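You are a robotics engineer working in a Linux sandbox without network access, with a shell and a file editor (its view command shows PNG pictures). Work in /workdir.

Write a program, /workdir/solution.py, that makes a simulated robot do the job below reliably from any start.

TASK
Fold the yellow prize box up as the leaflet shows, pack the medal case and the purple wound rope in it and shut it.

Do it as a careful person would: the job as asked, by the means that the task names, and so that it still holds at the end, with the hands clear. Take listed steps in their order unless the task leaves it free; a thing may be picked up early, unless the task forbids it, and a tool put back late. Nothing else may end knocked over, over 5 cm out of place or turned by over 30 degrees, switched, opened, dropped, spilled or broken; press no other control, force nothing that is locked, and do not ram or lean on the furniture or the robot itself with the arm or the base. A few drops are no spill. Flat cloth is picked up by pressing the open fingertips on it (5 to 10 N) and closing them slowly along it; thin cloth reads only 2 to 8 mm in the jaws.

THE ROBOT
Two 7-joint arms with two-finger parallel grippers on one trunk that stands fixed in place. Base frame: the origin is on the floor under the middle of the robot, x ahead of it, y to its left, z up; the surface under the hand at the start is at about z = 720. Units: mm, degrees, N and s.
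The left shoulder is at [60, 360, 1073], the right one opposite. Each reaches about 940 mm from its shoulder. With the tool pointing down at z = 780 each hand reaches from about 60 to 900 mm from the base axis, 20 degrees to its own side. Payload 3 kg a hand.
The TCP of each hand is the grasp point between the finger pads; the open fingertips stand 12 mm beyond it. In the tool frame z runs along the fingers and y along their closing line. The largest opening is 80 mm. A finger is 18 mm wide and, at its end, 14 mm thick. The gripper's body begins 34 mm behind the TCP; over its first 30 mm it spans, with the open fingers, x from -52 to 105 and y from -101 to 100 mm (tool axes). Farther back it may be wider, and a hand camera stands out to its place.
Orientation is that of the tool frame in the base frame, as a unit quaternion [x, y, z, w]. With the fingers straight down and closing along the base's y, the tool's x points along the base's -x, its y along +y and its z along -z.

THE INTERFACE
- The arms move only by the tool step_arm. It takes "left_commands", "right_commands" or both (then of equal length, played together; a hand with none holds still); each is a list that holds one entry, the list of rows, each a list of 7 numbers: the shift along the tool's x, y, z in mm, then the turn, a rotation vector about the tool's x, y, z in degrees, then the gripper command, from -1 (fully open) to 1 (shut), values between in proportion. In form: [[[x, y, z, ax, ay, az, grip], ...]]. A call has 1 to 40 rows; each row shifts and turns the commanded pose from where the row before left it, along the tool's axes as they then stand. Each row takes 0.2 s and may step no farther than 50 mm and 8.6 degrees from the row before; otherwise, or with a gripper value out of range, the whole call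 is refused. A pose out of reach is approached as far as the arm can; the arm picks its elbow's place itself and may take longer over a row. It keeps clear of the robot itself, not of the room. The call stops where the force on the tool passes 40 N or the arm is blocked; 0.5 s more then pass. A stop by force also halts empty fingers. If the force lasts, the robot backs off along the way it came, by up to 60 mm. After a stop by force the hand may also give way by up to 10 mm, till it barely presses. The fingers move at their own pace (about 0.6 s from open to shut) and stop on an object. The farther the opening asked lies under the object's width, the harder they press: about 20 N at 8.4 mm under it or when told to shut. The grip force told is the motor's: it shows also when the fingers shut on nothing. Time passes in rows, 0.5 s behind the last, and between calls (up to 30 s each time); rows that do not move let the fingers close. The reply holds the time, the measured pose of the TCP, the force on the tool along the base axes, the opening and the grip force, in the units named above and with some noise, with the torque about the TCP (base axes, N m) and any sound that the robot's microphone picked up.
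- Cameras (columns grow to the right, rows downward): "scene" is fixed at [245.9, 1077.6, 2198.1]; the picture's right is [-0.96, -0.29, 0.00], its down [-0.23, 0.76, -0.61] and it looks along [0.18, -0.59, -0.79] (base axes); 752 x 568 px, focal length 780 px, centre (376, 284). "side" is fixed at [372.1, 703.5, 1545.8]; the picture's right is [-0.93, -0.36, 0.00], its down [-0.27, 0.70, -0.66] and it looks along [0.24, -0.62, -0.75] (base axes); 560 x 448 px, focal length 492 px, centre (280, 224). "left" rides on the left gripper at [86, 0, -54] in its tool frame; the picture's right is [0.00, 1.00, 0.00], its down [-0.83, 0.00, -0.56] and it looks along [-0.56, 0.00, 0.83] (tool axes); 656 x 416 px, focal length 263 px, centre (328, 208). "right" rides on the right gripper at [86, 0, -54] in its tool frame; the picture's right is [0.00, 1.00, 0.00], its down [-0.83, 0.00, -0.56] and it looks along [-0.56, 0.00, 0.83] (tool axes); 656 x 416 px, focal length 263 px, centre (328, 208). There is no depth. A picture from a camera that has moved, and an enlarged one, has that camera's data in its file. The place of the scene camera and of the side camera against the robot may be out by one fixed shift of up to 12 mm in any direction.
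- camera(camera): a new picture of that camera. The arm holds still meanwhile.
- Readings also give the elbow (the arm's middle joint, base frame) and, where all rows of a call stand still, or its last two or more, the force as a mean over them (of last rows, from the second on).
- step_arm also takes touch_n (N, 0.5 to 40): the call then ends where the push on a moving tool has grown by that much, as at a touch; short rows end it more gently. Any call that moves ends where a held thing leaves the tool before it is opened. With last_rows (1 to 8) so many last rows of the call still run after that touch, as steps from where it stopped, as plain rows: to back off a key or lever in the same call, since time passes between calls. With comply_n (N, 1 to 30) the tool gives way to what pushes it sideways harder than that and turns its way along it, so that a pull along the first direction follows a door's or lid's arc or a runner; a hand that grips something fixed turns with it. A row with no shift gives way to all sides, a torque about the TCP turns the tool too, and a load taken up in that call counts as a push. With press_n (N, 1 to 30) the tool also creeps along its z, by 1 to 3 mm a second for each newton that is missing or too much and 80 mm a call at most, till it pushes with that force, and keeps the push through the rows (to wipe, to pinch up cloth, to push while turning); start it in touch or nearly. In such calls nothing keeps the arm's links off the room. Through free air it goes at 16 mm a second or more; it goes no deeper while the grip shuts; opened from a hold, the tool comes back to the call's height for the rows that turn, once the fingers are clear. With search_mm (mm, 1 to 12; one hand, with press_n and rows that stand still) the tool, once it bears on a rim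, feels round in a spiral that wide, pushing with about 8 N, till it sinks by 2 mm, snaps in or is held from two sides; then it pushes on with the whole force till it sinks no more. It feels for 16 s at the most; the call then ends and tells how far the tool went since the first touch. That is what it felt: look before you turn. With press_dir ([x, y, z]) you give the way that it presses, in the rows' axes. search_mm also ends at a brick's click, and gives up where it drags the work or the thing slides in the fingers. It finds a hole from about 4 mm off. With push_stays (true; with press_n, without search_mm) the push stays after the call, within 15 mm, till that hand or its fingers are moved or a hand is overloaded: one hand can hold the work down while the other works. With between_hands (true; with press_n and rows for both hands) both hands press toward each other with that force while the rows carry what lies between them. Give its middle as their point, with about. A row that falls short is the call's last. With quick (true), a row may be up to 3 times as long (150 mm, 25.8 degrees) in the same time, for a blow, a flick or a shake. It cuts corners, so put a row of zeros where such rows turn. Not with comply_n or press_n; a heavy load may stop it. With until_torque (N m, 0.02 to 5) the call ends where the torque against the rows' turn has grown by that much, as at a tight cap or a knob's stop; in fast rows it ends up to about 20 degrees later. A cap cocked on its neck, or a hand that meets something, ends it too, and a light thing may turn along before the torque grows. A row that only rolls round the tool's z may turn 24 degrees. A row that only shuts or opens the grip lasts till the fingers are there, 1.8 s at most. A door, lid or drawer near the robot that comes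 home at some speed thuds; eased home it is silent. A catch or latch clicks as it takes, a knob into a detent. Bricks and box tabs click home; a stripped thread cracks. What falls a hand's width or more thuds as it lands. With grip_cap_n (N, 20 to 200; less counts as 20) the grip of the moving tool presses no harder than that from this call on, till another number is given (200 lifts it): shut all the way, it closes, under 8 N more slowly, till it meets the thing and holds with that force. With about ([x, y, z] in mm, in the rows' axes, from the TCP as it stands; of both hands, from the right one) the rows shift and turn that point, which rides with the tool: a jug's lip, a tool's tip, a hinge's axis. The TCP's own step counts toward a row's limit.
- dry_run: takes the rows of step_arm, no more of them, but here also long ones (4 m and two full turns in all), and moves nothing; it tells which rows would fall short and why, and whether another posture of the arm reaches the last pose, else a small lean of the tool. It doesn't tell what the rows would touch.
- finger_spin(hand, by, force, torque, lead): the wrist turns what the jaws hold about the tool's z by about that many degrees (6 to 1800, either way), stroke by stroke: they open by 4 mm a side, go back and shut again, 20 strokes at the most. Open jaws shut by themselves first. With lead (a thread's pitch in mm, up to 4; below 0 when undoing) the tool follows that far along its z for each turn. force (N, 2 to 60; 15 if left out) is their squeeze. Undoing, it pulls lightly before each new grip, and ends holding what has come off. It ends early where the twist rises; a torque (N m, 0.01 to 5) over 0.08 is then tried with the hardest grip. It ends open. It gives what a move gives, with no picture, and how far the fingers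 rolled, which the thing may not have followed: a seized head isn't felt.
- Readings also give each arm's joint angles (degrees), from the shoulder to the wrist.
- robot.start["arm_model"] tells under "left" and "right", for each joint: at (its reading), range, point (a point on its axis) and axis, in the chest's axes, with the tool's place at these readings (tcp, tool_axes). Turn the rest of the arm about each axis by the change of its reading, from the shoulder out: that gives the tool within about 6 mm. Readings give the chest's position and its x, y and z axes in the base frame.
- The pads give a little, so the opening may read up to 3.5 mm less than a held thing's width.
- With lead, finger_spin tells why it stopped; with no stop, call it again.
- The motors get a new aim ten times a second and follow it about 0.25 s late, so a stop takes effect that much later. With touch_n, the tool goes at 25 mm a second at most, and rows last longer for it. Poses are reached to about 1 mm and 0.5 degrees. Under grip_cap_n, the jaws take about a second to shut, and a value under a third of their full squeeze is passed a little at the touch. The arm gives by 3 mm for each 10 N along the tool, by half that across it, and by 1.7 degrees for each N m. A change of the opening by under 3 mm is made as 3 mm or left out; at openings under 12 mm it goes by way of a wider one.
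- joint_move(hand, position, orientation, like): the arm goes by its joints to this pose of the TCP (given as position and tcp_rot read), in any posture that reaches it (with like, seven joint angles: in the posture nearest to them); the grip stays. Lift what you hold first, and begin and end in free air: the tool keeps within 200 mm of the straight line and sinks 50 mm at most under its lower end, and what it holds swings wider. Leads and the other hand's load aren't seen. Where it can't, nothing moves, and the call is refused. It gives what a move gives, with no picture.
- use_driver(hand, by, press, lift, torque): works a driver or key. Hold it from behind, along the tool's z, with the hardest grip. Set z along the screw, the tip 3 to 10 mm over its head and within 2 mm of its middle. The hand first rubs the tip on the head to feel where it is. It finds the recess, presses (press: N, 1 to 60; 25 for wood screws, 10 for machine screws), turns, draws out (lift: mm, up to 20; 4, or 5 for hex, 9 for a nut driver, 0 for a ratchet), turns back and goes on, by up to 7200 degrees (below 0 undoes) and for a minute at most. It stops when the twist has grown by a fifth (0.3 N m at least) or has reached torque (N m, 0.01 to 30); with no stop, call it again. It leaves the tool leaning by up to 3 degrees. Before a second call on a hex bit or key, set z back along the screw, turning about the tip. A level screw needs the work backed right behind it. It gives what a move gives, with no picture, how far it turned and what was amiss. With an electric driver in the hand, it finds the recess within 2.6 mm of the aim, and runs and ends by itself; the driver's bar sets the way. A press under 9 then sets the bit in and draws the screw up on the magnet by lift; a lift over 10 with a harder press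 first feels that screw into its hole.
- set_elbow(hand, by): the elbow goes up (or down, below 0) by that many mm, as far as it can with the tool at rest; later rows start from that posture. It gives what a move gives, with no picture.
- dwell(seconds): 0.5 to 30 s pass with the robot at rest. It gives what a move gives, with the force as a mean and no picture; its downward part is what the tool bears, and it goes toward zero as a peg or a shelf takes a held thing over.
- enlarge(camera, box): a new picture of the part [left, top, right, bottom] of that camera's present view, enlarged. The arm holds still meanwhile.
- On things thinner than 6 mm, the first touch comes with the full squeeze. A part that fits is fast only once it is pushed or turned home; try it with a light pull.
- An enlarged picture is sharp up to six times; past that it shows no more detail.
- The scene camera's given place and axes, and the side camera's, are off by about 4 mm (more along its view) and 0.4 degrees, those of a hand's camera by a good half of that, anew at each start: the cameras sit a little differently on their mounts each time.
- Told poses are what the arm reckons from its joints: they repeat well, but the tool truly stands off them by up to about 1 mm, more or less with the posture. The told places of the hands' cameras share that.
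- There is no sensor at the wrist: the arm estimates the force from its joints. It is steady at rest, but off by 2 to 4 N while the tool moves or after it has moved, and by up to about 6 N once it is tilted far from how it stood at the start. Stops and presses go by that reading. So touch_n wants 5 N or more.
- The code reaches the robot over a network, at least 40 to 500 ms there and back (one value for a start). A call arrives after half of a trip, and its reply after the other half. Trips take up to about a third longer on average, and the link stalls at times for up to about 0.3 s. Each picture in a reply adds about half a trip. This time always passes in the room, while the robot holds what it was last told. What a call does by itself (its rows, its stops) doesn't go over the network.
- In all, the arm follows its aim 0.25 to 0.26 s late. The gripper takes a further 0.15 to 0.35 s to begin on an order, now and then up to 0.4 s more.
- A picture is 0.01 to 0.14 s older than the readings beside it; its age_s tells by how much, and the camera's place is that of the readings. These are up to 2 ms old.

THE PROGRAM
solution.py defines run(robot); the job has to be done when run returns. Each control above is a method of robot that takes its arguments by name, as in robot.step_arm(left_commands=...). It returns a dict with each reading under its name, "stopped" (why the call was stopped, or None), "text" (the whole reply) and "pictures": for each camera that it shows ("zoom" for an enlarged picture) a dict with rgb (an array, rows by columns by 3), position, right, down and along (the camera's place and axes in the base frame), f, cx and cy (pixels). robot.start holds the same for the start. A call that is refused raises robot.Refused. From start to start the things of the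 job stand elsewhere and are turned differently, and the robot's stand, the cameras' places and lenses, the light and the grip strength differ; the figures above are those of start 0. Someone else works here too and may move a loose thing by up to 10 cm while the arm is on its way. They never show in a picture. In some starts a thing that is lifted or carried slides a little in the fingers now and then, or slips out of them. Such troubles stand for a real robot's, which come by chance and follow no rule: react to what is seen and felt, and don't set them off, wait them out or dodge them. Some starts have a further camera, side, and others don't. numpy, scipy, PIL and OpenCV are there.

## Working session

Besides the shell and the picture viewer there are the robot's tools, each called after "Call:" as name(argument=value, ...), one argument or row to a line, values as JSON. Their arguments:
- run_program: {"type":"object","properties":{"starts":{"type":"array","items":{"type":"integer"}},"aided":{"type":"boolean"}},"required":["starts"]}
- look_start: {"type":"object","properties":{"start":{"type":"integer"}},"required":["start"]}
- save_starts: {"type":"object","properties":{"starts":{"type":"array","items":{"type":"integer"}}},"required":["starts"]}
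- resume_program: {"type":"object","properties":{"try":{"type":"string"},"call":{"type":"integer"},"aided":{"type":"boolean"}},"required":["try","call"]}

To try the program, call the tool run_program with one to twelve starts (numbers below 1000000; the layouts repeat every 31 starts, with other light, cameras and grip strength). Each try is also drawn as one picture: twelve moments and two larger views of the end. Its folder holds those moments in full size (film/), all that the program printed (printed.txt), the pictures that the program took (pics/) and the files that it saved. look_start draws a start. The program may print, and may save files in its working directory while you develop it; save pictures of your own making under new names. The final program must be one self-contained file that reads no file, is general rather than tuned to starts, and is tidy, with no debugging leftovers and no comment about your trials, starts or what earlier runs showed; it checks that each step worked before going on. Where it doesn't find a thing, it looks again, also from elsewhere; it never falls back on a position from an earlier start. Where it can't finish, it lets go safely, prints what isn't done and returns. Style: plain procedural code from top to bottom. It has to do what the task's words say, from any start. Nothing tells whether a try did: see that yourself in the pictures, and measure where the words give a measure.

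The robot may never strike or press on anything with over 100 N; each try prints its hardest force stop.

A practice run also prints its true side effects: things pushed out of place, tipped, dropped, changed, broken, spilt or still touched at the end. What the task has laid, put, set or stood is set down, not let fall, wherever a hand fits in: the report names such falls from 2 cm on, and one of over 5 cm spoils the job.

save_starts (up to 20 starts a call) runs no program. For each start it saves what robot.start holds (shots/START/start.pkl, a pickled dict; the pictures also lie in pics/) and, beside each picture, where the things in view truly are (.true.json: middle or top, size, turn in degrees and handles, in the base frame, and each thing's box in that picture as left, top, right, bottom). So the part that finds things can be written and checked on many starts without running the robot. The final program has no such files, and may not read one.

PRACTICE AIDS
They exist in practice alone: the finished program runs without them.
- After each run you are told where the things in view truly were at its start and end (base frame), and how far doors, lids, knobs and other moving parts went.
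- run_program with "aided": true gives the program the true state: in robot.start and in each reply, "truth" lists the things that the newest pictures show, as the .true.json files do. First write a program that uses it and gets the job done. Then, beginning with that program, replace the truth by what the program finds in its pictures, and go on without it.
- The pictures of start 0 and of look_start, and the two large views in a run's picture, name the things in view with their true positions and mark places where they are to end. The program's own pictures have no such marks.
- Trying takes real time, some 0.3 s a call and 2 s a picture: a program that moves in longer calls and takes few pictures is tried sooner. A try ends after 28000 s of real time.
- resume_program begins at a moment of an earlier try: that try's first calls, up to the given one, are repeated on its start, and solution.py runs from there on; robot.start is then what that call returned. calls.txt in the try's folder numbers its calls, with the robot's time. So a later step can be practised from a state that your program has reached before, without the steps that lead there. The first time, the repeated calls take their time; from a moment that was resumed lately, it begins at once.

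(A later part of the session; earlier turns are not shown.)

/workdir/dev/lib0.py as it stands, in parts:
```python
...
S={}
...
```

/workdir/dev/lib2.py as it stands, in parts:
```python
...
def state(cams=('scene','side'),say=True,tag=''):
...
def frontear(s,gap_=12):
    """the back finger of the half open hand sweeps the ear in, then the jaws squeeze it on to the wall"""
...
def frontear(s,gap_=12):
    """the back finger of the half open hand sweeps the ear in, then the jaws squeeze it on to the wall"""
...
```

```bash
cd /workdir; cat dev/lib2.py; echo ------; cat dev/e13.py; echo -----; cat dev/e18.py
```

```text
CEN={'front':(0,-88.7),'back':(0,89.2),'lid':(0,176.5),'tuck':(0,260.2),'base':(0,0)}
for _s,_n in((1,'R'),(-1,'L')):
    CEN.update({'fear'+_n:(_s*124.6,-87.6),'bear'+_n:(_s*124.6,87.7),'outer'+_n:(_s*137,0),'top'+_n:(_s*173.8,0),'inner'+_n:(_s*210.1,0),'wing'+_n:(_s*116.8,176.4)})
def state(cams=('scene','side'),say=True,tag=''):
    old=S.get('A',{}); S['truth']={}
    for c in cams: look(c)
    T=S['truth']; new={TN[k]:v['now'] for k,v in T.items() if k in TN}
    A=S['A']={**old,**new}
    src=[];dst=[]
    if 'yellow prize box' in T: src.append([0,0]);dst.append(T['yellow prize box']['centre'][:2])
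    for k,v in T.items():
        if k in TN:
            n=TN[k]; q=n; ok=True
            while q!='base': ok&=q in new; q=PANELS[q][0]
            if ok or all(abs(a)<1 for a in A.values()): src.append(on(n,A,*CEN[n])[:2]);dst.append(v['centre'][:2])
    src=np.array(src,float);dst=np.array(dst,float)
    if len(src)>=4:
        a=src-src.mean(0);b=dst-dst.mean(0)
        yaw=np.degrees(np.arctan2((a[:,0]*b[:,1]-a[:,1]*b[:,0]).sum(),(a*b).sum()))
        S['B']=rz(yaw); S['c']=np.array([*(dst.mean(0)-S['B'][:2,:2]@src.mean(0)),720]); S['yaw']=yaw
    else: print('few',len(src))
    b=T.get('yellow prize box',{})
    if say: print(f" [{tag}] t={S['r']['time_s']:.0f} box",S['c'][:2],f"{S['yaw']:.1f} tilt",b.get('tilt'),' '.join(f"{k}{'' if k in new else '?'}={v:.0f}" for k,v in sorted(A.items()) if abs(v)>0.5))
    return A
def drag_to(x,y,yaw,f=4):
    for it in range(8):
        state(say=False)
        m0=S['c']+S['B']@[0,30,0]; m1=np.array([x,y,720])+rz(yaw)@[0,30,0]
        d=m1-m0; da=(yaw-S['yaw']+180)%360-180
        if np.linalg.norm(d)<8 and abs(da)<2.5: break
        k=min(1.15,56/max(abs(da),1)); d=d*k; da*=k
        def pose(h,t,z):
            sg=1 if h=='left' else -1; T=rz(da*(t-.5)); R=T@rx(-15*sg)@DOWN
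            return (m0+d*t+T@[0,115*sg,z+.6]-12*R[:,2],R,0)
        z=80 if it==0 else 30
        go(**{h:[pose(h,0,z),pose(h,0,25),pose(h,0,10)+(30,)] for h in HANDS},quiet=True)
        S['lax']=1
        go(left=(None,),right=(None,),press_n=f,hold=8,quiet=True)
        way={h:[(m0+d*t+rz(da*t)@(S[h][0]-m0),rz(da*t)@S[h][1]) for t in np.linspace(0,1,7)[1:]] for h in HANDS}
        go(**way,v=35,w=15,press_n=f,quiet=True)
        go(**{h:(S[h][0]+[0,0,25],) for h in HANDS},quiet=True)
        S['lax']=0
def press(h,x,y,O,g=80,f=15,z=None):
    G(h,([P(x,y,z,O,g)] if z else [])+[P(x,y,22,O,g),P(x,y,7,O,g)+(30,)],quiet=True)
    G(h,(None,),press_n=f,push_stays=True,hold=7,press_dir=list(map(float,S[h][1].T@[0,0,-1.])),quiet=True)
def peel(h,hinge,u,L,O,top=40,f=8,z=40):
    hinge=np.array(hinge,float);u=np.array(u,float)
    at=lambda r,zz:P(*(hinge+u*(r+14.3)),zz,O,0)
    G(h,[at(L+6,z),at(L+6,20),at(L+6,6)+(30,)],quiet=True)
    G(h,at(L+6,-6),touch_n=5,quiet=True)
    z0=tip(h)[2]+0.3
    G(h,[at(L+6,z0),at(L+1,z0)],v=15,quiet=True)
    pd=list(map(float,S[h][1].T@S['B']@[*-u,0]))
    G(h,(None,),hold=6,press_n=f,press_dir=pd)
    r0=(tip(h)[:2]-hinge)@u-14.3
    way=[at(r0+L*(cosd(a)-1),z0+L*sind(a)) for a in (2,4,7,10,15,20,25,30,35,40,45,50,55,60) if a<=top]
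    G(h,way,v=30,press_n=f,press_dir=pd)
    state(tag='lifted')
    G(h,(None,),hold=8,quiet=True)
    G(h,at(L+10,z0+L*sind(top)-3),quiet=True)
def held(name,A,pt,O,g):
    R,t=place(name,A); return P(*(R@np.array(pt,float)+t),R@O,g)
def lean(O,u,a): return Rot.from_rotvec(np.radians(a)*np.array([-u[1],u[0],0.])).as_matrix()@O
def padpeel(h,hinge,u,L,O,top=40,f=8,z=40,g=80,t=3):
    """the far finger's pad lifts the flap's edge"""
    hinge=np.array(hinge,float);u=np.array(u,float); O=lean(O,u,t)
    at=lambda r,zz:P(*(hinge+u*(r-g/2)),zz+g/2*sind(t),O,g)
    G(h,[at(L+5,z),at(L+5,20),at(L+5,7)+(30,)],quiet=True)
    G(h,at(L+5,-4),touch_n=5,quiet=True)
    z0=tip(h)[2]-g/2*sind(t)+0.2
    G(h,[at(L+5,z0),at(L+1,z0)],v=15,quiet=True)
    pd=list(map(float,S[h][1].T@S['B']@[*-u,0]))
    G(h,(None,),hold=6,press_n=f,press_dir=pd)
    r0=(tip(h)[:2]-hinge)@u+g/2
    print('edge at',r0-L,'z0',z0)
    way=[at(r0+L*(cosd(a)-1),z0+L*sind(a)) for a in (2,4,7,10,15,20,25,30,35,40,45,50,55,60,65,70) if a<=top]
    G(h,way,v=30,press_n=f,press_dir=pd)
    state(tag='lifted')
    G(h,(None,),hold=5,quiet=True)
    G(h,at(L+6,z0+L*sind(top)-3),quiet=True,v=60)
def spin(O,a): return rz(a)@O
TIPV=np.array([(x,y,z) for y in(-13,13) for x,z in((-9,-2),(9,-2),(-7,0),(7,0))])
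def arcpose(hinge,u,L,O,a,over):
    """the shut fingers stand against a flap that is turned up by a; they reach over its edge by over"""
    u3=np.array([*u,0.]);V=TIPV@O.T
    n=u3*sind(a)-np.array([0,0,cosd(a)]); d=u3*cosd(a)+[0,0,sind(a)]; H=np.array([*hinge,1.4])
    down=O[:,2]; face=np.cross(np.cross(down,u3),down); face/=np.linalg.norm(face)
    if down@n>0:
        t=H+d*L+1.4*n*(a>45)+down*over-face*(V@face).min()
    else:
        k=V@n; w=np.exp(-(k-k.min())/1.5); v=w@V/w.sum(); v=v+n*(k.min()-v@n)
        t=H+d*(L-over)+1.4*n-u3*(v@u3)-[0,0,v[2]]
    return t
def peel(h,hinge,u,L,O,holder,f=8,top=50,z=60,tilt=12,leave=True):
    hinge=np.array(hinge,float);u=np.array(u,float);u3=np.array([*u,0])
    at=lambda r,zz:P(*(hinge+u*(r+13)),zz,O,0)
    G(h,[at(L+5,z),at(L+5,20),at(L+5,3)+(30,)],quiet=True)
    G(h,at(L+5,-4)+(6,),touch_n=5,quiet=True)
    z0=tip(h)[2]
    pd=list(map(float,S[h][1].T@S['B']@[*-u,0]))
    G(h,[at(L+5,z0+.5)],v=15,quiet=True)
    holder()
    G(h,[at(L+2,z0+.5)],v=15,quiet=True)
    G(h,(None,),hold=7,press_n=f,press_dir=pd,quiet=True)
    r0=(tip(h)[:2]-hinge)@u-13; print('touch',round(z0,1),'edge',round(r0-L,1),'z',round(tip(h)[2],1))
    if r0-L<-7: raise Short
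    def way(a):
        Q=lean(O,u,np.interp(L*sind(a),[2,14],[0,tilt]))
        t=arcpose(hinge,u,L,Q,a,1.4)+u3*(r0-L)+[0,0,z0+.5]
        return P(*t,Q,0)
    G(h,[way(a) for a in (2,4,7,10,14,18,22,26,30,35,40,45,50,55) if a<=top],v=35,press_n=f,press_dir=pd,hold=2,quiet=True)
    print('off',S['B'].T@(S[h][0]-way(top)[0]))
    if S.get('dbg'): show();state(('scene',),tag='lifted')
    p=S[h][0]+S['B']@u3*(L*(1-cosd(top))+8)
    if leave: G(h,[(p,),(p+[0,0,25],)],v=60,quiet=True)
def fold(h,hinge,u,L,Of,a0=12,final=160,wait=25,over=15,back=80):
    hinge=np.array(hinge,float);u=np.array(u,float);dbg=S.get('dbg');u3=np.array([*u,0])
    way=lambda a: P(*arcpose(hinge,u,L,Of(a),a,min(over,L*sind(min(a,90))-5)),Of(a),0)
    if a0<30:
        p,R,_=way(a0); p=p+S['B']@u3*8
        G(h,[(p+[0,0,40],R,0),(p+[0,0,12],R,0),(p,R,0,30)],quiet=True)
    for b0,b1 in (((a0,90),(95,125),(130,final)) if dbg else ((a0,final),)):
        if b0>final: break
        G(h,[way(a) for a in [*np.arange(b0,min(b1,final),5),min(b1,final)]],v=50,hold=2,quiet=True)
        if dbg: show();state(('scene',),tag=b1)
    G(h,(None,),hold=wait,quiet=True)
    G(h,[way(a) for a in np.arange(final,back-1,-5)],v=50,quiet=True)
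    p=S[h][0]+S['B']@u3*8
    G(h,[(p,),(p+[0,0,40],)],quiet=True)
def W(x,y,z,yaw,g=None): return (np.array([x,y,z],float),rz(yaw)@DOWN,g)
def lowest(O,g):
    """how far the lowest corner of the fingertips lies under their middle"""
    return -min((O@[x,y,0])[2] for x in(-8,8) for y in(-g/2-13,g/2+13))
def hold(h,x,y,O,g=80,f=14,z=None,top=2.8):
    c=top+lowest(O,g)
    G(h,([P(x,y,z,O,g)] if z else [])+[P(x,y,c+18,O,g),P(x,y,c+3,O,g)+(30,),P(x,y,c-f/3.5,O,g)+(6,)],hold=2,quiet=True)
    print('hold',tip(h),S['r'][h+'_force'])
def peel(h,hinge,u,L,O,holder,f=8,top=45,z=60,tilt=20,dz=.3,leave=True):
    hinge=np.array(hinge,float);u=np.array(u,float);u3=np.array([*u,0])
    at=lambda r,zz:P(*(hinge+u*(r+13)),zz,O,0)
    G(h,[at(L+5,z),at(L+5,20),at(L+5,3)+(30,)],quiet=True)
    G(h,at(L+5,-4)+(6,),touch_n=5,quiet=True)
    z0=tip(h)[2]
    pd=list(map(float,S[h][1].T@S['B']@[*-u,0]))
    G(h,[at(L+5,z0+dz)],v=15,quiet=True)
    holder()
    for k in range(4):
        G(h,[at(L+2,z0+dz)],v=15,quiet=True)
        G(h,(None,),hold=6,press_n=f,press_dir=pd,quiet=True)
        r0=(tip(h)[:2]-hinge)@u-13; print(' touch',round(z0,1),'edge',round(r0-L,1),'z',round(tip(h)[2],1),end=' ')
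        if r0-L<-9: raise Short
        def way(a):
            Q=lean(O,u,np.interp(L*sind(a),[3,22],[0,tilt]))
            t=arcpose(hinge,u,L,Q,a,1.4)+u3*(r0-L)+[0,0,z0+dz]
            return P(*t,Q,0)
        G(h,[way(a) for a in (2,4,7,10,14,18,22,26,30,35,40,45,50,55) if a<=top],v=35,press_n=f,press_dir=pd,hold=2,quiet=True)
        off=(S['B'].T@(S[h][0]-way(top)[0]))@-u3
        print('off',round(off,1))
        if S.get('dbg'): state(('scene',),tag='lifted')
        p=S[h][0]+S['B']@u3*(L*(1-cosd(top))+8+max(off,0))
        if off<6: break
        G(h,[(p,),at(L+5,20),at(L+5,3)+(30,),at(L+5,z0+dz)+(6,)],v=60,quiet=True)
        if S.get('dbg'): state(('scene',),tag='slipped')
    if leave: G(h,[(p,),(p+[0,0,25],)],v=60,quiet=True)
def fold(h,hinge,u,L,Of,a0=12,final=156,wait=25,over=10,back=80,shrink=.25):
    hinge=np.array(hinge,float);u=np.array(u,float);dbg=S.get('dbg');u3=np.array([*u,0])
    way=lambda a: P(*arcpose(hinge,u,L,Of(a),a,min(over+shrink*max(0,a-112),L*sind(min(a,90))-5)),Of(a),0)
    a0=min(a0,max(a0-8,15))
    p,R,_=way(a0); p=p+S['B']@u3*8
    G(h,[(p+[0,0,40]+S['B']@u3*8,R,0),(p+[0,0,12],R,0),(p,R,0,30)],quiet=True)
    for b0,b1 in (((a0,125),(130,140),(145,final)) if dbg else ((a0,final),)):
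        if b0>final: break
        G(h,[way(a) for a in [*np.arange(b0,min(b1,final),5),min(b1,final)]],v=50,hold=2,quiet=True)
        if dbg: show();state(('scene',),tag=b1)
    G(h,(None,),hold=wait,quiet=True)
    way=lambda a: P(*arcpose(hinge,u,L,Of(a),a,over+shrink*max(0,final-112)),Of(a),0)
    G(h,[way(a) for a in np.arange(final,back-1,-5)],v=50,quiet=True)
    p=S[h][0]+S['B']@u3*15
    G(h,[(p,),(p+[0,0,40],)],quiet=True)
def bail(h,u):
    S['lax']=1
    o='left' if h=='right' else 'right'
    sync(h);sync(o)
    p=S[h][0]+S['B']@[*u,0]*40
    G(h,[(p,),(p+[0,0,60],)],quiet=True,v=60); up(o,40,quiet=True); S['lax']=0
def backear(s):
    OL=ori(-180,0,14); n='bear'+'RL'[s<0]; O=ori(0,0,-4)
    go(left=[P(-25*s,155,110,OL,80),P(-25*s,155,40,OL,80)],right=[P(170*s,80,110,O,0),P(170*s,80,60,O,0)],quiet=True)
    for k in range(4):
        a=S['A'][n]
        if a>82: break
        try:
            if a<14:
                peel('right',(100*s,82),(s,0),50,ori(0),lambda:hold('left',-25*s,155,OL,80,17),top=50,tilt=10)
            else:
                hold('left',-25*s,155,OL,80,17)
                fold('right',(100*s,82),(s,0),50,lambda a:ori(0),a0=a,final=160,over=8,shrink=.15)
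        except Short: bail('right',(s,0))
        up('left',20,quiet=True)
        state(tag='round')
    go(left=(S['left'][0]+[0,0,70],),right=(S['right'][0]*[1,1,0]+[0,0,840],),quiet=True)
def backear(s):
    OL=ori(-180,0,14); n='bear'+'RL'[s<0]; O=ori(0,0,-4); S['moving']=[n]
    G('left',P(-25*s,215,60,OL,80),quiet=True)
    G('right',[P(170*s,80,110,O,0),P(170*s,80,60,O,0)],quiet=True)
    for k in range(4):
        a=S['A'][n]
        if a>82: break
        holder=lambda:hold('left',-25*s,165,OL,80,17)
        try:
            if a<14:
                peel('right',(100*s,82),(s,0),50,ori(0),holder,top=50,tilt=10)
            else:
                holder()
                fold('right',(100*s,82),(s,0),50,lambda a:ori(0),a0=a,final=156,over=8,shrink=.15)
        except Short: bail('right',(s,0))
        up('left',20,quiet=True)
        state(tag='round')
    S['moving']=[]
    go(left=P(0,215,60,OL,80),right=(S['right'][0]*[1,1,0]+[0,0,840],),quiet=True)
def frontear(s,gap_=12):
    """the back finger of the half open hand sweeps the ear in, then the jaws squeeze it on to the wall"""
    OL=ori(-180,0,14); n='fear'+'RL'[s<0]; O=ori(90); S['moving']=[n]; z=42
    A=S['A']; Yw=on('front',A,0,-55.5-50)[1]
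    def at(a,r,g,zz=z):
        c=np.array([100+r*cosd(a)+11*sind(a),Yw+r*sind(a)-10*cosd(a)])
        return P(s*c[0],c[1]-7-g/2,zz,O,g)
    hold('left',0,165,OL,80,17)
    G('right',[at(-40,34,50,110),at(-40,34,50)],quiet=True)
    G('right',[at(a,34,46) for a in range(-30,121,10)],v=50,quiet=True); show(); state(tag='swept')
    Xs=s*(100-18)
    G('right',[P(Xs,Yw-1.4-2+19,z,O,38)],v=30,quiet=True)
    for g in (30,22,gap_):
        G('right',[P(Xs,Yw-1.4+g/2,z,O,g)],v=30,hold=1,quiet=True); show(['right']); state(('scene',),tag=g)
    G('right',(None,),hold=20,quiet=True)
    G('right',[P(Xs,Yw-3+g/2,z,O,g) for g in (20,30,40,50,60,70)]+[P(Xs,Yw-3+35,100,O,70)],v=40,quiet=True)
    up('left',20,quiet=True); S['moving']=[]
    state(tag='done')
def pair(s): return ('right','left') if s>0 else ('left','right')
def mo(s,yaw=0,lx=0,ly=0): return ori(s*yaw,s*lx,ly)
def park(h,z=900):
    sg=1 if h=='left' else -1; p=S[h][0]
    return [(np.array([p[0],p[1],max(p[2],850)]),),W(430,270*sg,z,-0*sg)]
def carry(x,y,yaw):
    """pinch the front wall and slide the blank"""
    h='right'; S['moving']=['front']; O=ori(90); Yw=on('front',S['A'],0,-55.5-50)[1]
    G(h,[P(30,Yw,110,O,30),P(30,Yw,45,O,30)],quiet=True)
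    G(h,P(30,Yw,45,O,0),hold=4,quiet=True)
    p,R=S[h]; c=S['c']; da=yaw-S['yaw']; S['check']=0
    G(h,[(c+(np.array([x,y,720])-c)*t+rz(da*t)@(p-c)+[0,0,1.5],rz(da*t)@R) for t in np.linspace(0,1,7)],v=90,w=35,quiet=True)
    G(h,(S[h][0]-[0,0,1.5],None,30),hold=3,quiet=True); up(h,70,quiet=True); S['check']=1; S['moving']=[]
    state(tag='carried')
def backear(s):
    h,o=pair(s); OL=mo(s,-90,-14); n='bear'+'RL'[s<0]; O=ori(0); S['moving']=[n]
    go(**{o:[P(-110*s,100,110,OL,40),P(-50*s,100,70,OL,40)],h:[P(170*s,80,110,O,0),P(170*s,80,70,O,0)]},quiet=True)
    for k in range(4):
        a=S['A'][n]
        if a>82: break
        holder=lambda:hold(o,-55*s,100,OL,40,15)
        try:
            if a<14:
                peel(h,(100*s,84),(s,0),50,O,holder,top=50,tilt=10,f=7)
            else:
                holder()
                fold(h,(100*s,84),(s,0),50,lambda a:mo(s,0,np.interp(a,[90,150],[0,12])),a0=a,final=158,over=8,shrink=.15)
        except Short: bail(h,(s,0))
        up(o,20,quiet=True)
        state(tag='round')
    S['moving']=[]
    go(**{o:P(-110*s,100,110,OL,40),h:P(170*s,80,110,O,0)},quiet=True)
def frontear(s,gap_=12):
    """the back finger of the half open hand sweeps the ear in, then the jaws squeeze it on to the wall"""
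    h,o=pair(s); OL=mo(s,-90,-14); n='fear'+'RL'[s<0]; O=mo(s,90); S['moving']=[n]; z=42
    A=S['A']; Yw=on('front',A,0,-55.5-50)[1]
    def at(a,r,g,zz=z):
        c=np.array([100+r*cosd(a)+11*sind(a),Yw+r*sind(a)-10*cosd(a)])
        return P(s*c[0],c[1]-7-g/2,zz,O,g)
    go(**{o:[P(-100*s,80,110,OL,60),P(-45*s,80,80,OL,60)],h:[at(-40,34,50,110),at(-40,34,50,90)]},quiet=True)
    hold(o,-45*s,80,OL,60,15)
    G(h,[at(-40,34,50)]+[at(a,34,46) for a in range(-30,121,10)],v=50,quiet=True); show(); state(tag='swept')
    Xs=s*(100-18)
    G(h,[P(Xs,Yw-1.4-2+19,z,O,38)],v=30,quiet=True)
    for g in (30,22,gap_):
        G(h,[P(Xs,Yw-1.4+g/2,z,O,g)],v=30,hold=1,quiet=True); state(('scene',),tag=g)
    show()
    G(h,(None,),hold=20,quiet=True)
    G(h,[P(Xs,Yw-3+g/2,z,O,g) for g in (20,30,40,50,60,70)]+[P(Xs,Yw-3+35,100,O,70)],v=40,quiet=True)
    up(o,70,quiet=True); S['moving']=[]
    state(tag='done')
def frontear(s,final=158):
    h,o=pair(s); n='fear'+'RL'[s<0]; S['moving']=[n,'front']; z=42; tilt=4
    OL=mo(s,-90,-15,-tilt); O=mo(s,90,10)
    Yw=on('front',S['A'],0,-55.5-50)[1]; Y1=-55.5-(z-1.4)*sind(tilt)
    def at(a,zz=z):
        k=1.4+9*abs(sind(a))+13*abs(cosd(a))
        return P(s*(100+32*cosd(a)+k*sind(a)),Y1+32*sind(a)-k*cosd(a),zz,O,0)
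    go(**{o:[P(-60*s,Yw,110,OL,40),P(-12*s,Yw,100,OL,40),P(-5*s,Yw,z+2,OL,40)],h:[at(-50,110),at(-50,100),at(-50,90)]},quiet=True)
    G(o,P(-5*s,Y1,z+2,OL,0),v=20,hold=6,quiet=True,grip_cap_n=25)
    state(tag='pinched')
    G(h,[at(-50)]+[at(a) for a in range(-40,91,10)],v=50,quiet=True); show(); state(tag='swept')
    G(h,[at(a) for a in [*range(100,final,10),final]],v=50,hold=2,quiet=True); show(); state(tag='final')
    G(h,(None,),hold=18,quiet=True)
    G(h,[at(a) for a in range(150,69,-10)]+[at(70,100)],v=60,quiet=True)
    state(tag='sprung')
    G(o,(None,None,30),hold=3,quiet=True); state(('scene',),tag='let go')
    G(o,[P(-20*s,Y1-4,100,OL,30)],quiet=True)
    go(**{o:P(-140*s,Y1,110,OL,40),h:at(0,110)},quiet=True); S['moving']=[]
    state(tag='done')
------
def bail(h,u):
    S['lax']=1
    o='left' if h=='right' else 'right'
    sync(h);sync(o)
    p=S[h][0]+S['B']@[*u,0]*40
    G(h,[(p,),(p+[0,0,60],)],quiet=True,v=60); up(o,40,quiet=True); S['lax']=0
def front():
    OL=ori(-180,0,12)
    go(left=[P(-20,150,100,ori(-135),80),P(-5,60,80,OL,80),P(-5,5,40,OL,80)],right=[P(40,-150,100,ori(45),0),P(45,-145,80,ori(90),0),P(45,-145,60,ori(90),0)],quiet=True)
    for k in range(6):
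        a=S['A']['front']
        if a>84: break
        try:
            if a<12:
                peel('right',(42,-55.5),(0,-1),66.8,ori(90),lambda:hold('left',-5,8,OL,80,21))
                up('left',20,quiet=True)
            else:
                hold('left',-5,38,OL,80,21)
                fold('right',(42,-55.5),(0,-1),66.8,lambda a:ori(0,0,-30),a0=a)
                up('left',100,quiet=True)
        except Short: bail('right',(0,-1))
        state(tag='round')
def job(robot):
    S['dbg']=1
    state()
    front()
-----
def job(robot):
    state(); S['rightg']=0
    frontear(1);frontear(-1)
```

```bash
cd /workdir; cat dev/e19.py; ls runs | tail -5; cat runs/052_start18/printed.txt | tail -40; cat mo.py
```

```text
def job(robot):
    S['check']=0;state(); S['rightg']=0; h='right'; O=ori(90)
    def rel(g):
        c=S['c'].copy(); G(h,(None,None,g),hold=4,quiet=True); state(('scene',),say=False)
        return round(float(np.linalg.norm(S['c']-c)),1)
    print([rel(g) for g in(30,36,42,48,54,60)])
    k=0
    for X,lift,move,kw in((30,1.5,1,{}),(30,1.5,1,{}),(30,0,1,{}),(30,1.5,0,{}),(60,1.5,1,{}),(60,1.5,1,{}),(5,1.5,1,{}),(-40,1.5,1,{}),(30,1.5,1,dict(grip_cap_n=20)),(30,1.5,1,dict(grip_cap_n=20))):
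        Yw=-55.5; k+=1
        G(h,P(X,Yw,45,O,50),quiet=True,v=40)
        G(h,P(X,Yw,45,O,0),hold=6,quiet=True,**kw)
        w=S['r']['right_gripper_width'];f=S['r']['right_grasp_force']
        p,R=S[h]; c=S['c']; da=(40 if k%2 else -40)*move; d=np.array([15 if k%2 else -15,0,0])*move
        G(h,[(c+d*t+rz(da*t)@(p-c)+[0,0,lift],rz(da*t)@R) for t in np.linspace(0,1,7)],v=90,w=35,quiet=True)
        state(('scene',),say=False)
        a=rel(30); s=[a]
        if a>3: s+=[rel(g) for g in (50,80)]
        print(X,lift,move,kw,w,f,s,S['A']['front'])
048_start18
049_start18
050_start18
051_start18
052_start18
 [] t=277 box [438.8  19.1] -89.2 tilt 0 bearL=94 bearR=93 fearL=-16
 [pinched] t=286 box [457.4  17.8] -89.8 tilt 0 bearL=94 bearR=93 fearL=-16 fearR=-16 front=88
t=291.2 L [ -5.7 -76.8  44.2] e=[0.  0.2 0.2] a=0.2 F=[-0.2 -0.3 -1.5] w=0.0 | R [110.5 -25.9  41.8] e=[ 0.1  0.5 -0.2] a=0.2 F=[-0.4 -0.8  0.3] w=0.0 | 
 [swept] t=291 box [491.4  25.5] -80.9 tilt 0 bearL=93 bearR=93 fearL=-16 fearR=-11 front=90
t=295.2 L [ -15.4 -109.7   44.2] e=[-0.   0.2  0.2] a=0.2 F=[-0.4 -0.1 -1.6] w=0.0 | R [ 77.2 -29.5  41.6] e=[ 0.6  1.2 -0.4] a=0.2 F=[ 0.5 -0.6 -0.1] w=0.0 | 
 [final] t=295 box [525.7  39.9] -71.0 tilt 0 bearL=93 bearR=93 fearL=-16 fearR=-12 front=88
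 [sprung] t=305 box [562.7  47.6] -62.5 tilt 0 bearL=93 bearR=93 fearL=-16 fearR=-12 front=88
 [let go] t=307 box [562.7  47.6] -62.5 tilt 0 bearL=93 bearR=93 fearL=-16 fearR=-12 front=88
 [done] t=311 box [562.7  47.6] -62.5 tilt 0 bearL=93 bearR=93 fearL=-16 fearR=-12 front=88
 [pinched] t=318 box [563.6  47. ] -63.3 tilt 0 bearL=93 bearR=93 fearL=-16 fearR=-12 front=86
t=323.0 L [-110.2  -26.2   41.3] e=[ 0.2  0.2 -0.7] a=0.3 F=[-2.7  1.3 -1.3] w=0.0 | R [  6.1 -58.5  44. ] e=[1.2 0.3 0. ] a=0.1 F=[ 0.1  1.1 -0.6] w=2.9 | 
 [swept] t=323 box [563.8  46.1] -63.9 tilt 0 bearL=93 bearR=93 fearL=89 fearR=-12 front=86
  HANDS 4 block block 6 of 7
t=326.0 L [-76.5 -30.5  41.9] e=[ 0.1  0.2 -0.1] a=0.3 F=[-2.1  1.6 -0.2] w=0.0 | R [  5.7 -58.3  44.1] e=[1.1 0.2 0.1] a=0.1 F=[-0.2 -0.6 -0.1] w=2.9 | 
 [final] t=326 box [563.6  46.3] -63.5 tilt 0 bearL=93 bearR=93 fearL=158 fearR=-12 front=86
  HANDS 4 block block 0 of 1
 [sprung] t=334 box [563.7  46.3] -63.5 tilt 0 bearL=93 bearR=93 fearL=92 fearR=-12 front=86
 [let go] t=337 box [563.7  46.3] -63.5 tilt 0 bearL=93 bearR=93 fearL=92 fearR=-12 front=86
 [done] t=340 box [563.7  46.3] -63.5 tilt 0 bearL=93 bearR=93 fearL=92 fearR=-12 front=86
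import sys,glob,os
from PIL import Image,ImageDraw
# usage: mo.py run pattern cols width [from to]
run=sys.argv[1]
if run=='last': run=sorted(glob.glob('runs/*'))[-1]
elif not os.path.isdir(run): run=glob.glob(f'runs/{run}*')[0]
fs=sorted(f for p in sys.argv[2].split(',') for f in glob.glob(f'{run}/pics/*{p}*.png') if not os.path.basename(f).startswith('000'))
if len(sys.argv)>5: fs=fs[int(sys.argv[5]):int(sys.argv[6]) if len(sys.argv)>6 else None]
cols=int(sys.argv[3]);w=int(sys.argv[4])
ims=[Image.open(f).convert('RGB') for f in fs]
ims=[i.resize((w,int(w*i.size[1]/i.size[0])),Image.LANCZOS) for i in ims]
h=max(i.size[1] for i in ims)
W=Image.new('RGB',(w*min(cols,len(ims)),h*((len(ims)+cols-1)//cols)))
for k,i in enumerate(ims):
    ImageDraw.Draw(i).text((3,3),os.path.basename(fs[k])[:-4],fill=(255,0,0),font_size=16)
    W.paste(i,(w*(k%cols),h*(k//cols)))
W.save('pics/mo.png');print(run,len(fs))
```

View /workdir/pics/leaf.png

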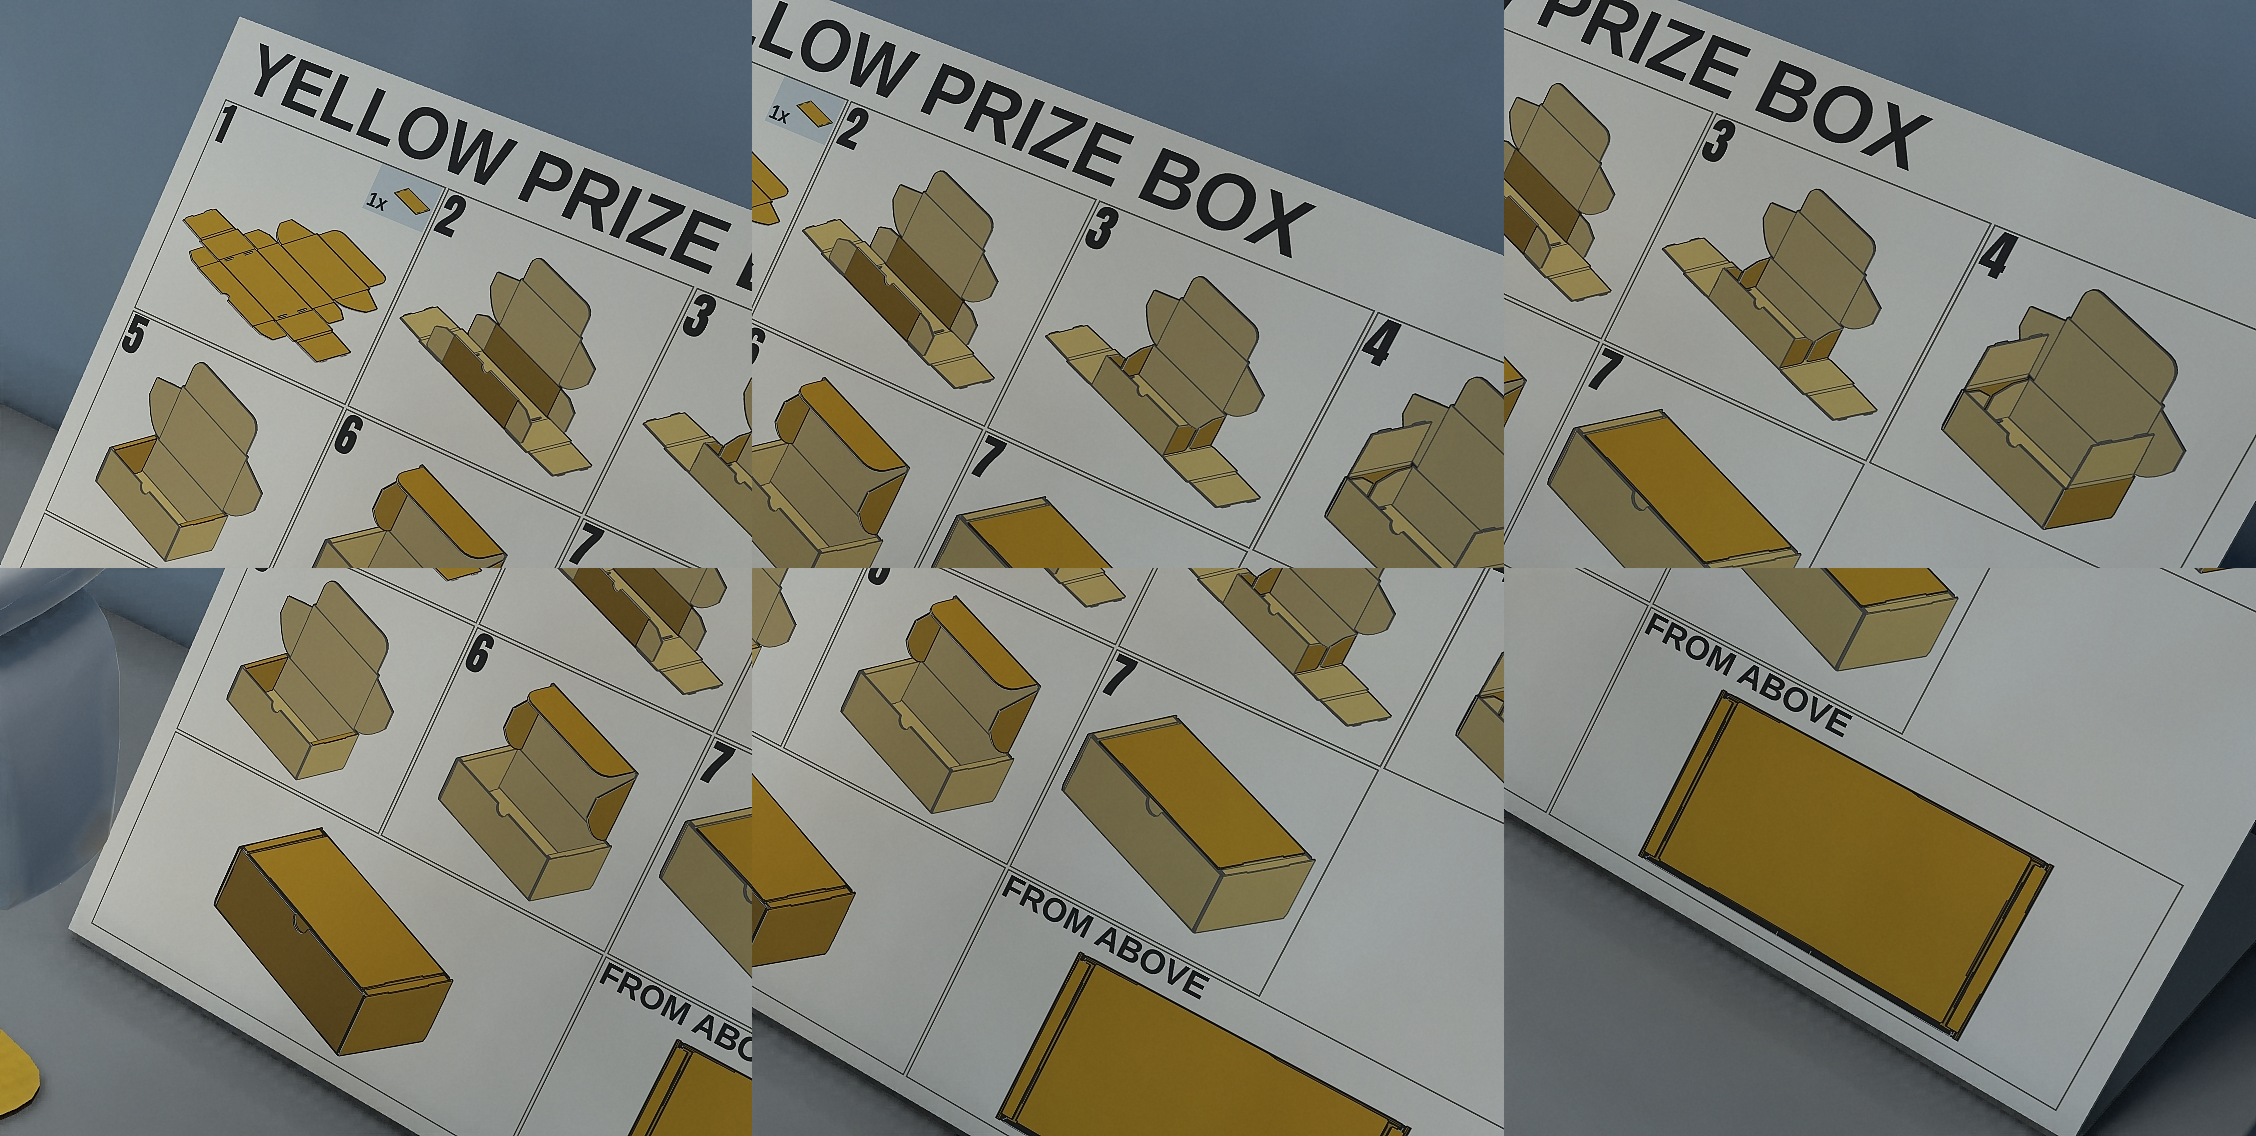

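View /workdir/start0/pics/000_scene.png

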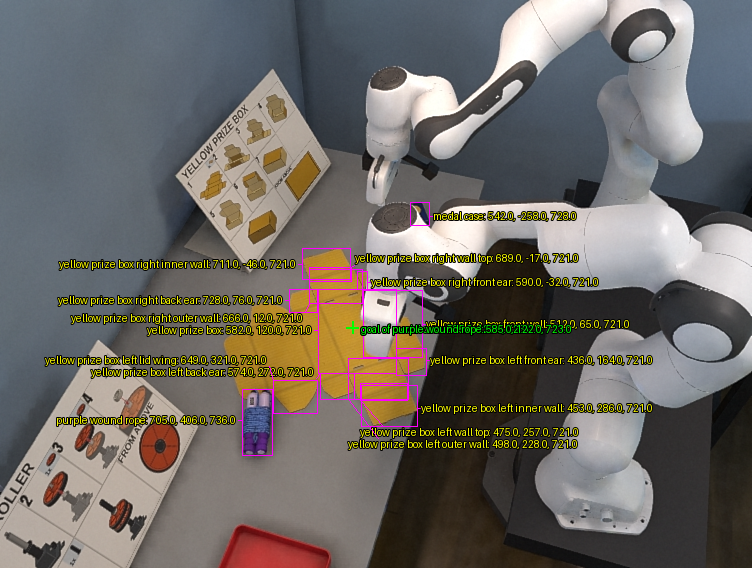

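```bash
cd /workdir; cat > dev/e18.py <<'E'
def job(robot):
    state(); S['rightg']=0; S['A'].setdefault('front',76)
    frontear(1);frontear(-1)
E
./m dev/e18.py
```

```text
(no output)
```

Call:
resume_program(
  try="runs/048_start18",
  call=151,
  aided=true,
)

```text
start 18: the program ran to its end; ended at 323 s after 32 calls; force stops 0; side effects: prize box front is still touched; prize box left front ear is still touched; picture: runs/053_start18/film.png
truly, at the start (base frame, mm): yellow prize box middle [506.0, 49.0, 721.0], turned -82.0 degrees; medal case middle [592.0, -296.0, 728.0], turned 169.0 degrees; yellow prize box inside top [510.0, 50.0, 723.0], turned -82.0 degrees; purple wound rope middle [644.0, 465.0, 736.0], turned -83.0 degrees; yellow prize box right inner wall middle [534.0, -159.0, 721.0], turned to 0.0 degrees (shut 90.0, open 0.0); yellow prize box right wall top middle [529.0, -123.0, 721.0], turned to 0.0 degrees (shut 90.0, open 0.0); yellow prize box right outer wall middle [524.0, -86.0, 721.0], turned to -0.0 degrees (shut 90.0, open 0.0); yellow prize box right front ear middle [436.0, -86.0, 721.0], turned to -0.0 degrees (shut 90.0, open 0.0); yellow prize box right back ear middle [609.0, -63.0, 721.0], turned to 0.0 degrees (shut 90.0, open 0.0); yellow prize box left inner wall middle [479.0, 258.0, 721.0], turned to 0.0 degrees (shut 90.0, open 0.0); yellow prize box left wall top middle [484.0, 222.0, 721.0], turned to 0.0 degrees (shut 90.0, open 0.0); yellow prize box right lid wing middle [696.0, -43.0, 721.0], turned to 0.0 degrees (shut 90.0, open 0.0); yellow prize box left back ear middle [577.0, 184.0, 721.0], turned to 0.0 degrees (shut 90.0, open 0.0); yellow prize box left outer wall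 middle [488.0, 185.0, 721.0], turned to -0.0 degrees (shut 90.0, open 0.0); yellow prize box front wall middle [418.0, 38.0, 721.0], turned to 0.0 degrees (shut 90.0, open 0.0); yellow prize box left lid wing middle [666.0, 188.0, 721.0], turned to 0.0 degrees (shut 90.0, open 0.0)
truly, at the end (base frame, mm): yellow prize box middle [441.0, 19.0, 722.0], turned -90.0 degrees; medal case middle [592.0, -296.0, 728.0], turned 169.0 degrees; yellow prize box inside top [445.0, 19.0, 723.0], turned -90.0 degrees; purple wound rope middle [644.0, 465.0, 736.0], turned -83.0 degrees; yellow prize box front wall middle [383.0, 19.0, 755.0], turned to 86.0 degrees (shut 90.0, open 0.0); yellow prize box left front ear middle [406.0, 110.0, 755.0], turned to 109.6 degrees (shut 90.0, open 0.0); yellow prize box left outer wall middle [441.0, 156.0, 722.0], turned to 0.2 degrees (shut 90.0, open 0.0); yellow prize box left wall top middle [441.0, 193.0, 722.0], turned to -0.2 degrees (shut 90.0, open 0.0); yellow prize box right front ear middle [408.0, -81.0, 755.0], turned to 90.2 degrees (shut 90.0, open 0.0); yellow prize box left back ear middle [528.0, 117.0, 746.0], turned to 93.4 degrees (shut 90.0, open 0.0); yellow prize box left inner wall middle [441.0, 229.0, 722.0], turned to -0.3 degrees (shut 90.0, open 0.0); yellow prize box right outer wall middle [441.0, -118.0, 722.0], turned to 0.3 degrees (shut 90.0, open 0.0); yellow prize box back wall middle [530.0, 19.0, 722.0], turned to 0.1 degrees (shut 90.0, open 0.0); yellow prize box right back ear middle [528.0, -80.0, 746.0], turned to 93.3 degrees (shut 90.0, open 0.0); yellow prize box right wall top middle [441.0, -155.0, 722.0], turned to -0.2 degrees (shut 90.0, open 0.0); yellow prize box left lid wing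 middle [617.0, 135.0, 722.0], turned to 0.2 degrees (shut 90.0, open 0.0)
truly, parts that move: yellow prize box right inner wall turns from 90 (shut) to 0 (open) degrees: 0 at the start, -0.3 to 0 on the way, -0.3 at the end; yellow prize box right wall top turns from 90 (shut) to 0 (open) degrees: 0 at the start, -0.2 to 0 on the way, -0.2 at the end; yellow prize box right outer wall turns from 90 (shut) to 0 (open) degrees: -0 at the start, -0 to 0.3 on the way, 0.3 at the end; yellow prize box right front ear turns from 90 (shut) to 0 (open) degrees: -0 at the start, -15.7 to 154.8 on the way, 90.2 at the end; yellow prize box right back ear turns from 90 (shut) to 0 (open) degrees: 0 at the start, 0 to 93.4 on the way, 93.3 at the end; yellow prize box left inner wall turns from 90 (shut) to 0 (open) degrees: 0 at the start, -0.3 to 0 on the way, -0.3 at the end; yellow prize box left wall top turns from 90 (shut) to 0 (open) degrees: 0 at the start, -0.2 to 0 on the way, -0.2 at the end; yellow prize box right lid wing turns from 90 (shut) to 0 (open) degrees: 0 at the start, 0 to 0.2 on the way, 0.2 at the end
box [438.8  19.1] -89.2 tilt 0 bearL=94 bearR=93 fearL=-16
 [pinched] t=285 box [439.1  20.1] -88.6 tilt 0 bearL=93 bearR=93 fearL=-16 fearR=-16 front=86
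t=289.9 L [ -4.8 -57.9  44.6] e=[-0.2  0.7  0.6] a=0.1 F=[-2.4  1.3 -1.7] w=2.9 | R [110.2 -25.2  42. ] e=[-0.2  1.2 -0. ] a=0.1 F=[0.2 0.3 0.1] w=0.0 | 
 [swept] t=290 box [439.4  21. ] -88.0 tilt 0 bearL=93 bearR=93 fearL=-16 fearR?=-16 front=86
  HANDS 3 block block 6 of 7
t=292.9 L [ -4.6 -58.2  44.7] e=[-0.3  0.7  0.7] a=0.3 F=[-1.6 -0.5 -2.4] w=2.9 | R [ 76.5 -29.3  42.2] e=[-0.1  1.4  0.2] a=0.2 F=[ 0.9  0.1 -1.4] w=0.0 | 
 [final] t=293 box [439.3  20.6] -88.5 tilt 0 bearL=93 bearR=93 fearL=-16 fearR=155 front=86
  HANDS 3 block block 0 of 1
 [sprung] t=301 box [439.3  20.3] -88.5 tilt 0 bearL=93 bearR=93 fearL=-16 fearR=90 front=86
 [let go] t=304 box [439.3  20.3] -88.5 tilt 0 bearL=93 bearR=93 fearL=-16 fearR=90 front=86
 [done] t=307 box [439.3  20.3] -88.5 tilt 0 bearL=93 bearR=93 fearL=-16 fearR=90 front=86
 [pinched] t=315 box [440.1  19.8] -89.4 tilt 0 bearL=93 bearR=93 fearL=-16 fearR=90 front=86
t=319.7 L [-110.4  -25.3   42.1] e=[-0.   1.1  0.1] a=0.1 F=[-5.2 -0.7 -0.1] w=0.0 | R [  5.7 -58.3  44.3] e=[0.2 0.7 0.3] a=0.2 F=[ 1.7  1.1 -0.7] w=2.9 | 
 [swept] t=320 box [440.4  18.9] -89.9 tilt 0 bearL=93 bearR=93 fearL=90 fearR=90 front=86
  HANDS 4 block block 6 of 7
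t=322.4 L [-102.9  -22.9   42.1] e=[-26.2   7.8   0.1] a=0.2 F=[-3.8 -1.8 -1.6] w=0.0 | 
time_s: 322.4
left_position: [417.3, 123.8, 774.5]
left_tcp_rot: [0.705, 0.705, -0.06, 0.061]
left_force: [-1.8, 3.8, -1.6]
left_wrist_torque: [-0.04, -0.28, -0.03]
left_gripper_width: 0.0
left_grasp_force: 34.2
left_joint angles: [-117.5, -22.8, 158.3, 145.2, 67.4, 16.7, -112.7]
left_elbow: [176.0, 202.8, 1335.1]
left hand out of reach, approached as far as the arm can: row 3 (row 3: the arm would meet the other arm; short by 5.0 mm and 0.0 degrees)
right_position: [381.3, 10.4, 776.6]
right_tcp_rot: [0.706, -0.695, -0.068, -0.116]
right_force: [0.7, -1.4, 0.6]
right_wrist_torque: [-0.23, 0.06, -0.24]
right_gripper_width: 2.9
right_grasp_force: 28.0
right_joint angles: [25.1, 27.7, 17.5, 144.2, -16.7, -3.6, -34.2]
right_elbow: [246.1, -246.0, 1316.1]
left joints allow a turn about the tool's z of: [90.0, 0.0]
chest position: [-0.1, -0.1, 1073.0]
chest axes: [[1.0, 0.0, 0.0], [0.0, 1.0, 0.0], [0.0, 0.0, 1.0]]
stops so far: 1, the hardest at 40 N
 [FAILED] t=322 box [440.8  18.8] -90.0 tilt 0 bearL=93 bearR=93 fearL=110 fearR=90 front=86
```

```bash
cd /workdir; tail -34 runs/053_start18/calls.txt | cut -c1-110; cat plan.py | head -120
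```

```text
150 274.9 s camera
151 276.7 s step_arm
152 276.8 s camera
153 277.1 s camera
154 281.7 s step_arm
155 284.9 s step_arm
156 285.0 s camera
157 285.3 s camera
158 289.9 s step_arm
159 290.1 s camera
160 290.3 s camera
161 292.9 s step_arm
162 293.1 s camera
163 293.3 s camera
164 297.9 s step_arm
165 301.4 s step_arm
166 301.5 s camera
167 301.8 s camera
168 303.8 s step_arm
169 303.9 s camera
170 305.4 s step_arm
171 307.2 s step_arm
172 307.4 s camera
173 307.6 s camera
174 310.4 s step_arm
175 314.6 s step_arm
176 314.8 s camera
177 315.0 s camera
178 319.7 s step_arm
179 319.9 s camera
180 320.1 s camera
181 322.4 s step_arm
182 322.6 s camera
183 322.8 s camera
import numpy as np,pickle,cv2
from scipy.spatial.transform import Rotation as Rot
from scipy.optimize import least_squares
exec(open('dev/lib0.py').read());exec(open('dev/lib1.py').read());exec(open('dev/model.py').read())
def samples(poly,s=3.):
    poly=np.array(poly,float);lo,hi=poly.min(0),poly.max(0)
    g=np.array([(x,y) for x in np.arange(lo[0],hi[0],s*2) for y in np.arange(lo[1],hi[1],s*2)])
    g=[p for p in g if cv2.pointPolygonTest(poly.astype('f4'),(float(p[0]),float(p[1])),False)>0]
    for a,b in zip(poly,np.roll(poly,-1,0)):
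        n=int(np.linalg.norm(b-a)/s)+1; g+=[a+(b-a)*i/n for i in range(n)]
    return np.c_[np.array(g),np.full(len(g),1.4)]
SAM={n:samples(p[3]) for n,p in PANELS.items()}
def cloud(A,names=None):
    out=[];lab=[]
    for n in names or PANELS:
        R,t=place(n,A); out.append(SAM[n]@R.T+t); lab+=[n]*len(SAM[n])
    return np.vstack(out),np.array(lab)
from scipy.spatial import ConvexHull
def box(xs,ys,zs): return np.array([(x,y,z) for x in xs for y in ys for z in zs],float)
def cyl(r,z0,z1): return np.array([(r*cosd(a),r*sind(a),z) for a in range(0,360,30) for z in(z0,z1)])
_c={}
def parts(g):
    if g in _c: return _c[g]
    Pp={}
    for s,n in((1,'+'),(-1,'-')):
        y=lambda *v:[s*(g/2+a) for a in v]
        Pp['pad'+n]=np.vstack([box((-9,9),y(0,14.5),(-5,9)),box((-6,6),y(0,14.5),(12,))])
        Pp['fing'+n]=np.vstack([box((-9,9),y(8,15),(-5,)),box((-10.5,10.5),y(18,26),(-22,))])
        Pp['carr'+n]=box((-10.5,10.5),y(9,26),(-22,-36))
    Pp['body']=np.vstack([box((-17,17),(-92,92),(-34,)),box((-21,21),(-102,102),(-44,)),box((-24,24),(-102,102),(-65,)),box((-29,29),(-96,96),(-100,)),box((-29,29),(-85,85),(-111,))])
    Pp['block']=box((-53,-30),(-17,17),(-45,-82))
    Pp['cam']=np.array([(x,y,z) for x,z in((96,-46),(111,-68),(91,-82),(76,-60)) for y in(-21,21)],float)
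    Pp['brack']=np.array([(x,y,z) for x,z in((84,-68),(91,-82),(28,-95),(28,-86)) for y in(-12,12)],float)
    Pp['link7']=cyl(45,-111,-165)
    Pp['pilot']=box((-38,38),(-92,92),(-115,-150))
    Pp['link6']=cyl(50,-165,-270)
    _c[g]={k:(v,ConvexHull(v).equations) for k,v in Pp.items()}
    return _c[g]
def clear(tp,O,g,pts,lab=None,skip=(),table=True,detail=False):
    """tp: fingertip middle, O: tool axes, both in the box frame"""
    q=(pts-(np.array(tp)-12*O[:,2]))@O; res={}
    near=np.linalg.norm(q-[0,0,-110],axis=1)<230
    q=q[near]
    for k,(v,e) in parts(g).items():
        d=(q@e[:,:3].T+e[:,3]).max(1)-1.4 if len(q) else np.array([99.])
        i=d.argmin(); best=(d[i],lab[near][i] if lab is not None and len(q) else '')
        if k.rstrip('+-') in skip or k in skip: best=(99,'')
        z=((v-[0,0,12])@O[2]+tp[2]).min()-3
        if table and z<best[0] and not k.startswith('pad'): best=(z,'table')
        res[k]=best
    if detail: return res
    k=min(res,key=lambda k:res[k][0]); return res[k][0],k,res[k][1]
def handpts(tp,O,g):
    out=[]
    for k,(v,e) in parts(g).items():
        H=ConvexHull(v)
        for s in H.simplices:
            for w in [(a,b,6-a-b) for a in range(7) for b in range(7-a)]: out.append(np.array(w)/6@v[s])
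    return (np.array(out)-[0,0,12])@O.T+tp
AM=pickle.load(open('shots/18/start.pkl','rb'))['arm_model']
def fk(h,q):
    m=AM[h];R=np.eye(3);t=np.zeros(3);pts=[]
    for i in range(7):
        p=np.array(m['point'][i]);pts.append(R@p+t+[0,0,1073])
        Q=Rot.from_rotvec(np.array(m['axis'][i])*np.radians(q[i]-m['at'][i])).as_matrix()
        t=R@(p-Q@p)+t;R=R@Q
    return R@m['tcp']+t+[0,0,1073],R@np.array(m['tool_axes']).T,np.array(pts)
def ik(h,p,R,q0=None):
    rg=np.array(AM[h]['range']);q0=np.array([10,20,10,125,0,45,-40.]) if q0 is None else np.array(q0,float)
    def f(q):
        a,B,_=fk(h,q); return np.r_[a-p,Rot.from_matrix(B@R.T).as_rotvec(degrees=True)*3,(q-q0)*.01]
    s=least_squares(f,np.clip(q0,rg[:,0]+5,rg[:,1]-5),bounds=(rg[:,0]+3,rg[:,1]-3),max_nfev=60)
    return s.x,np.linalg.norm(s.fun[:6])
def world(tp,O,c=(480,0),yaw=-90):
    B=rz(yaw);R=B@O; return np.array([*c,720.])+B@tp-12*R[:,2],R
```

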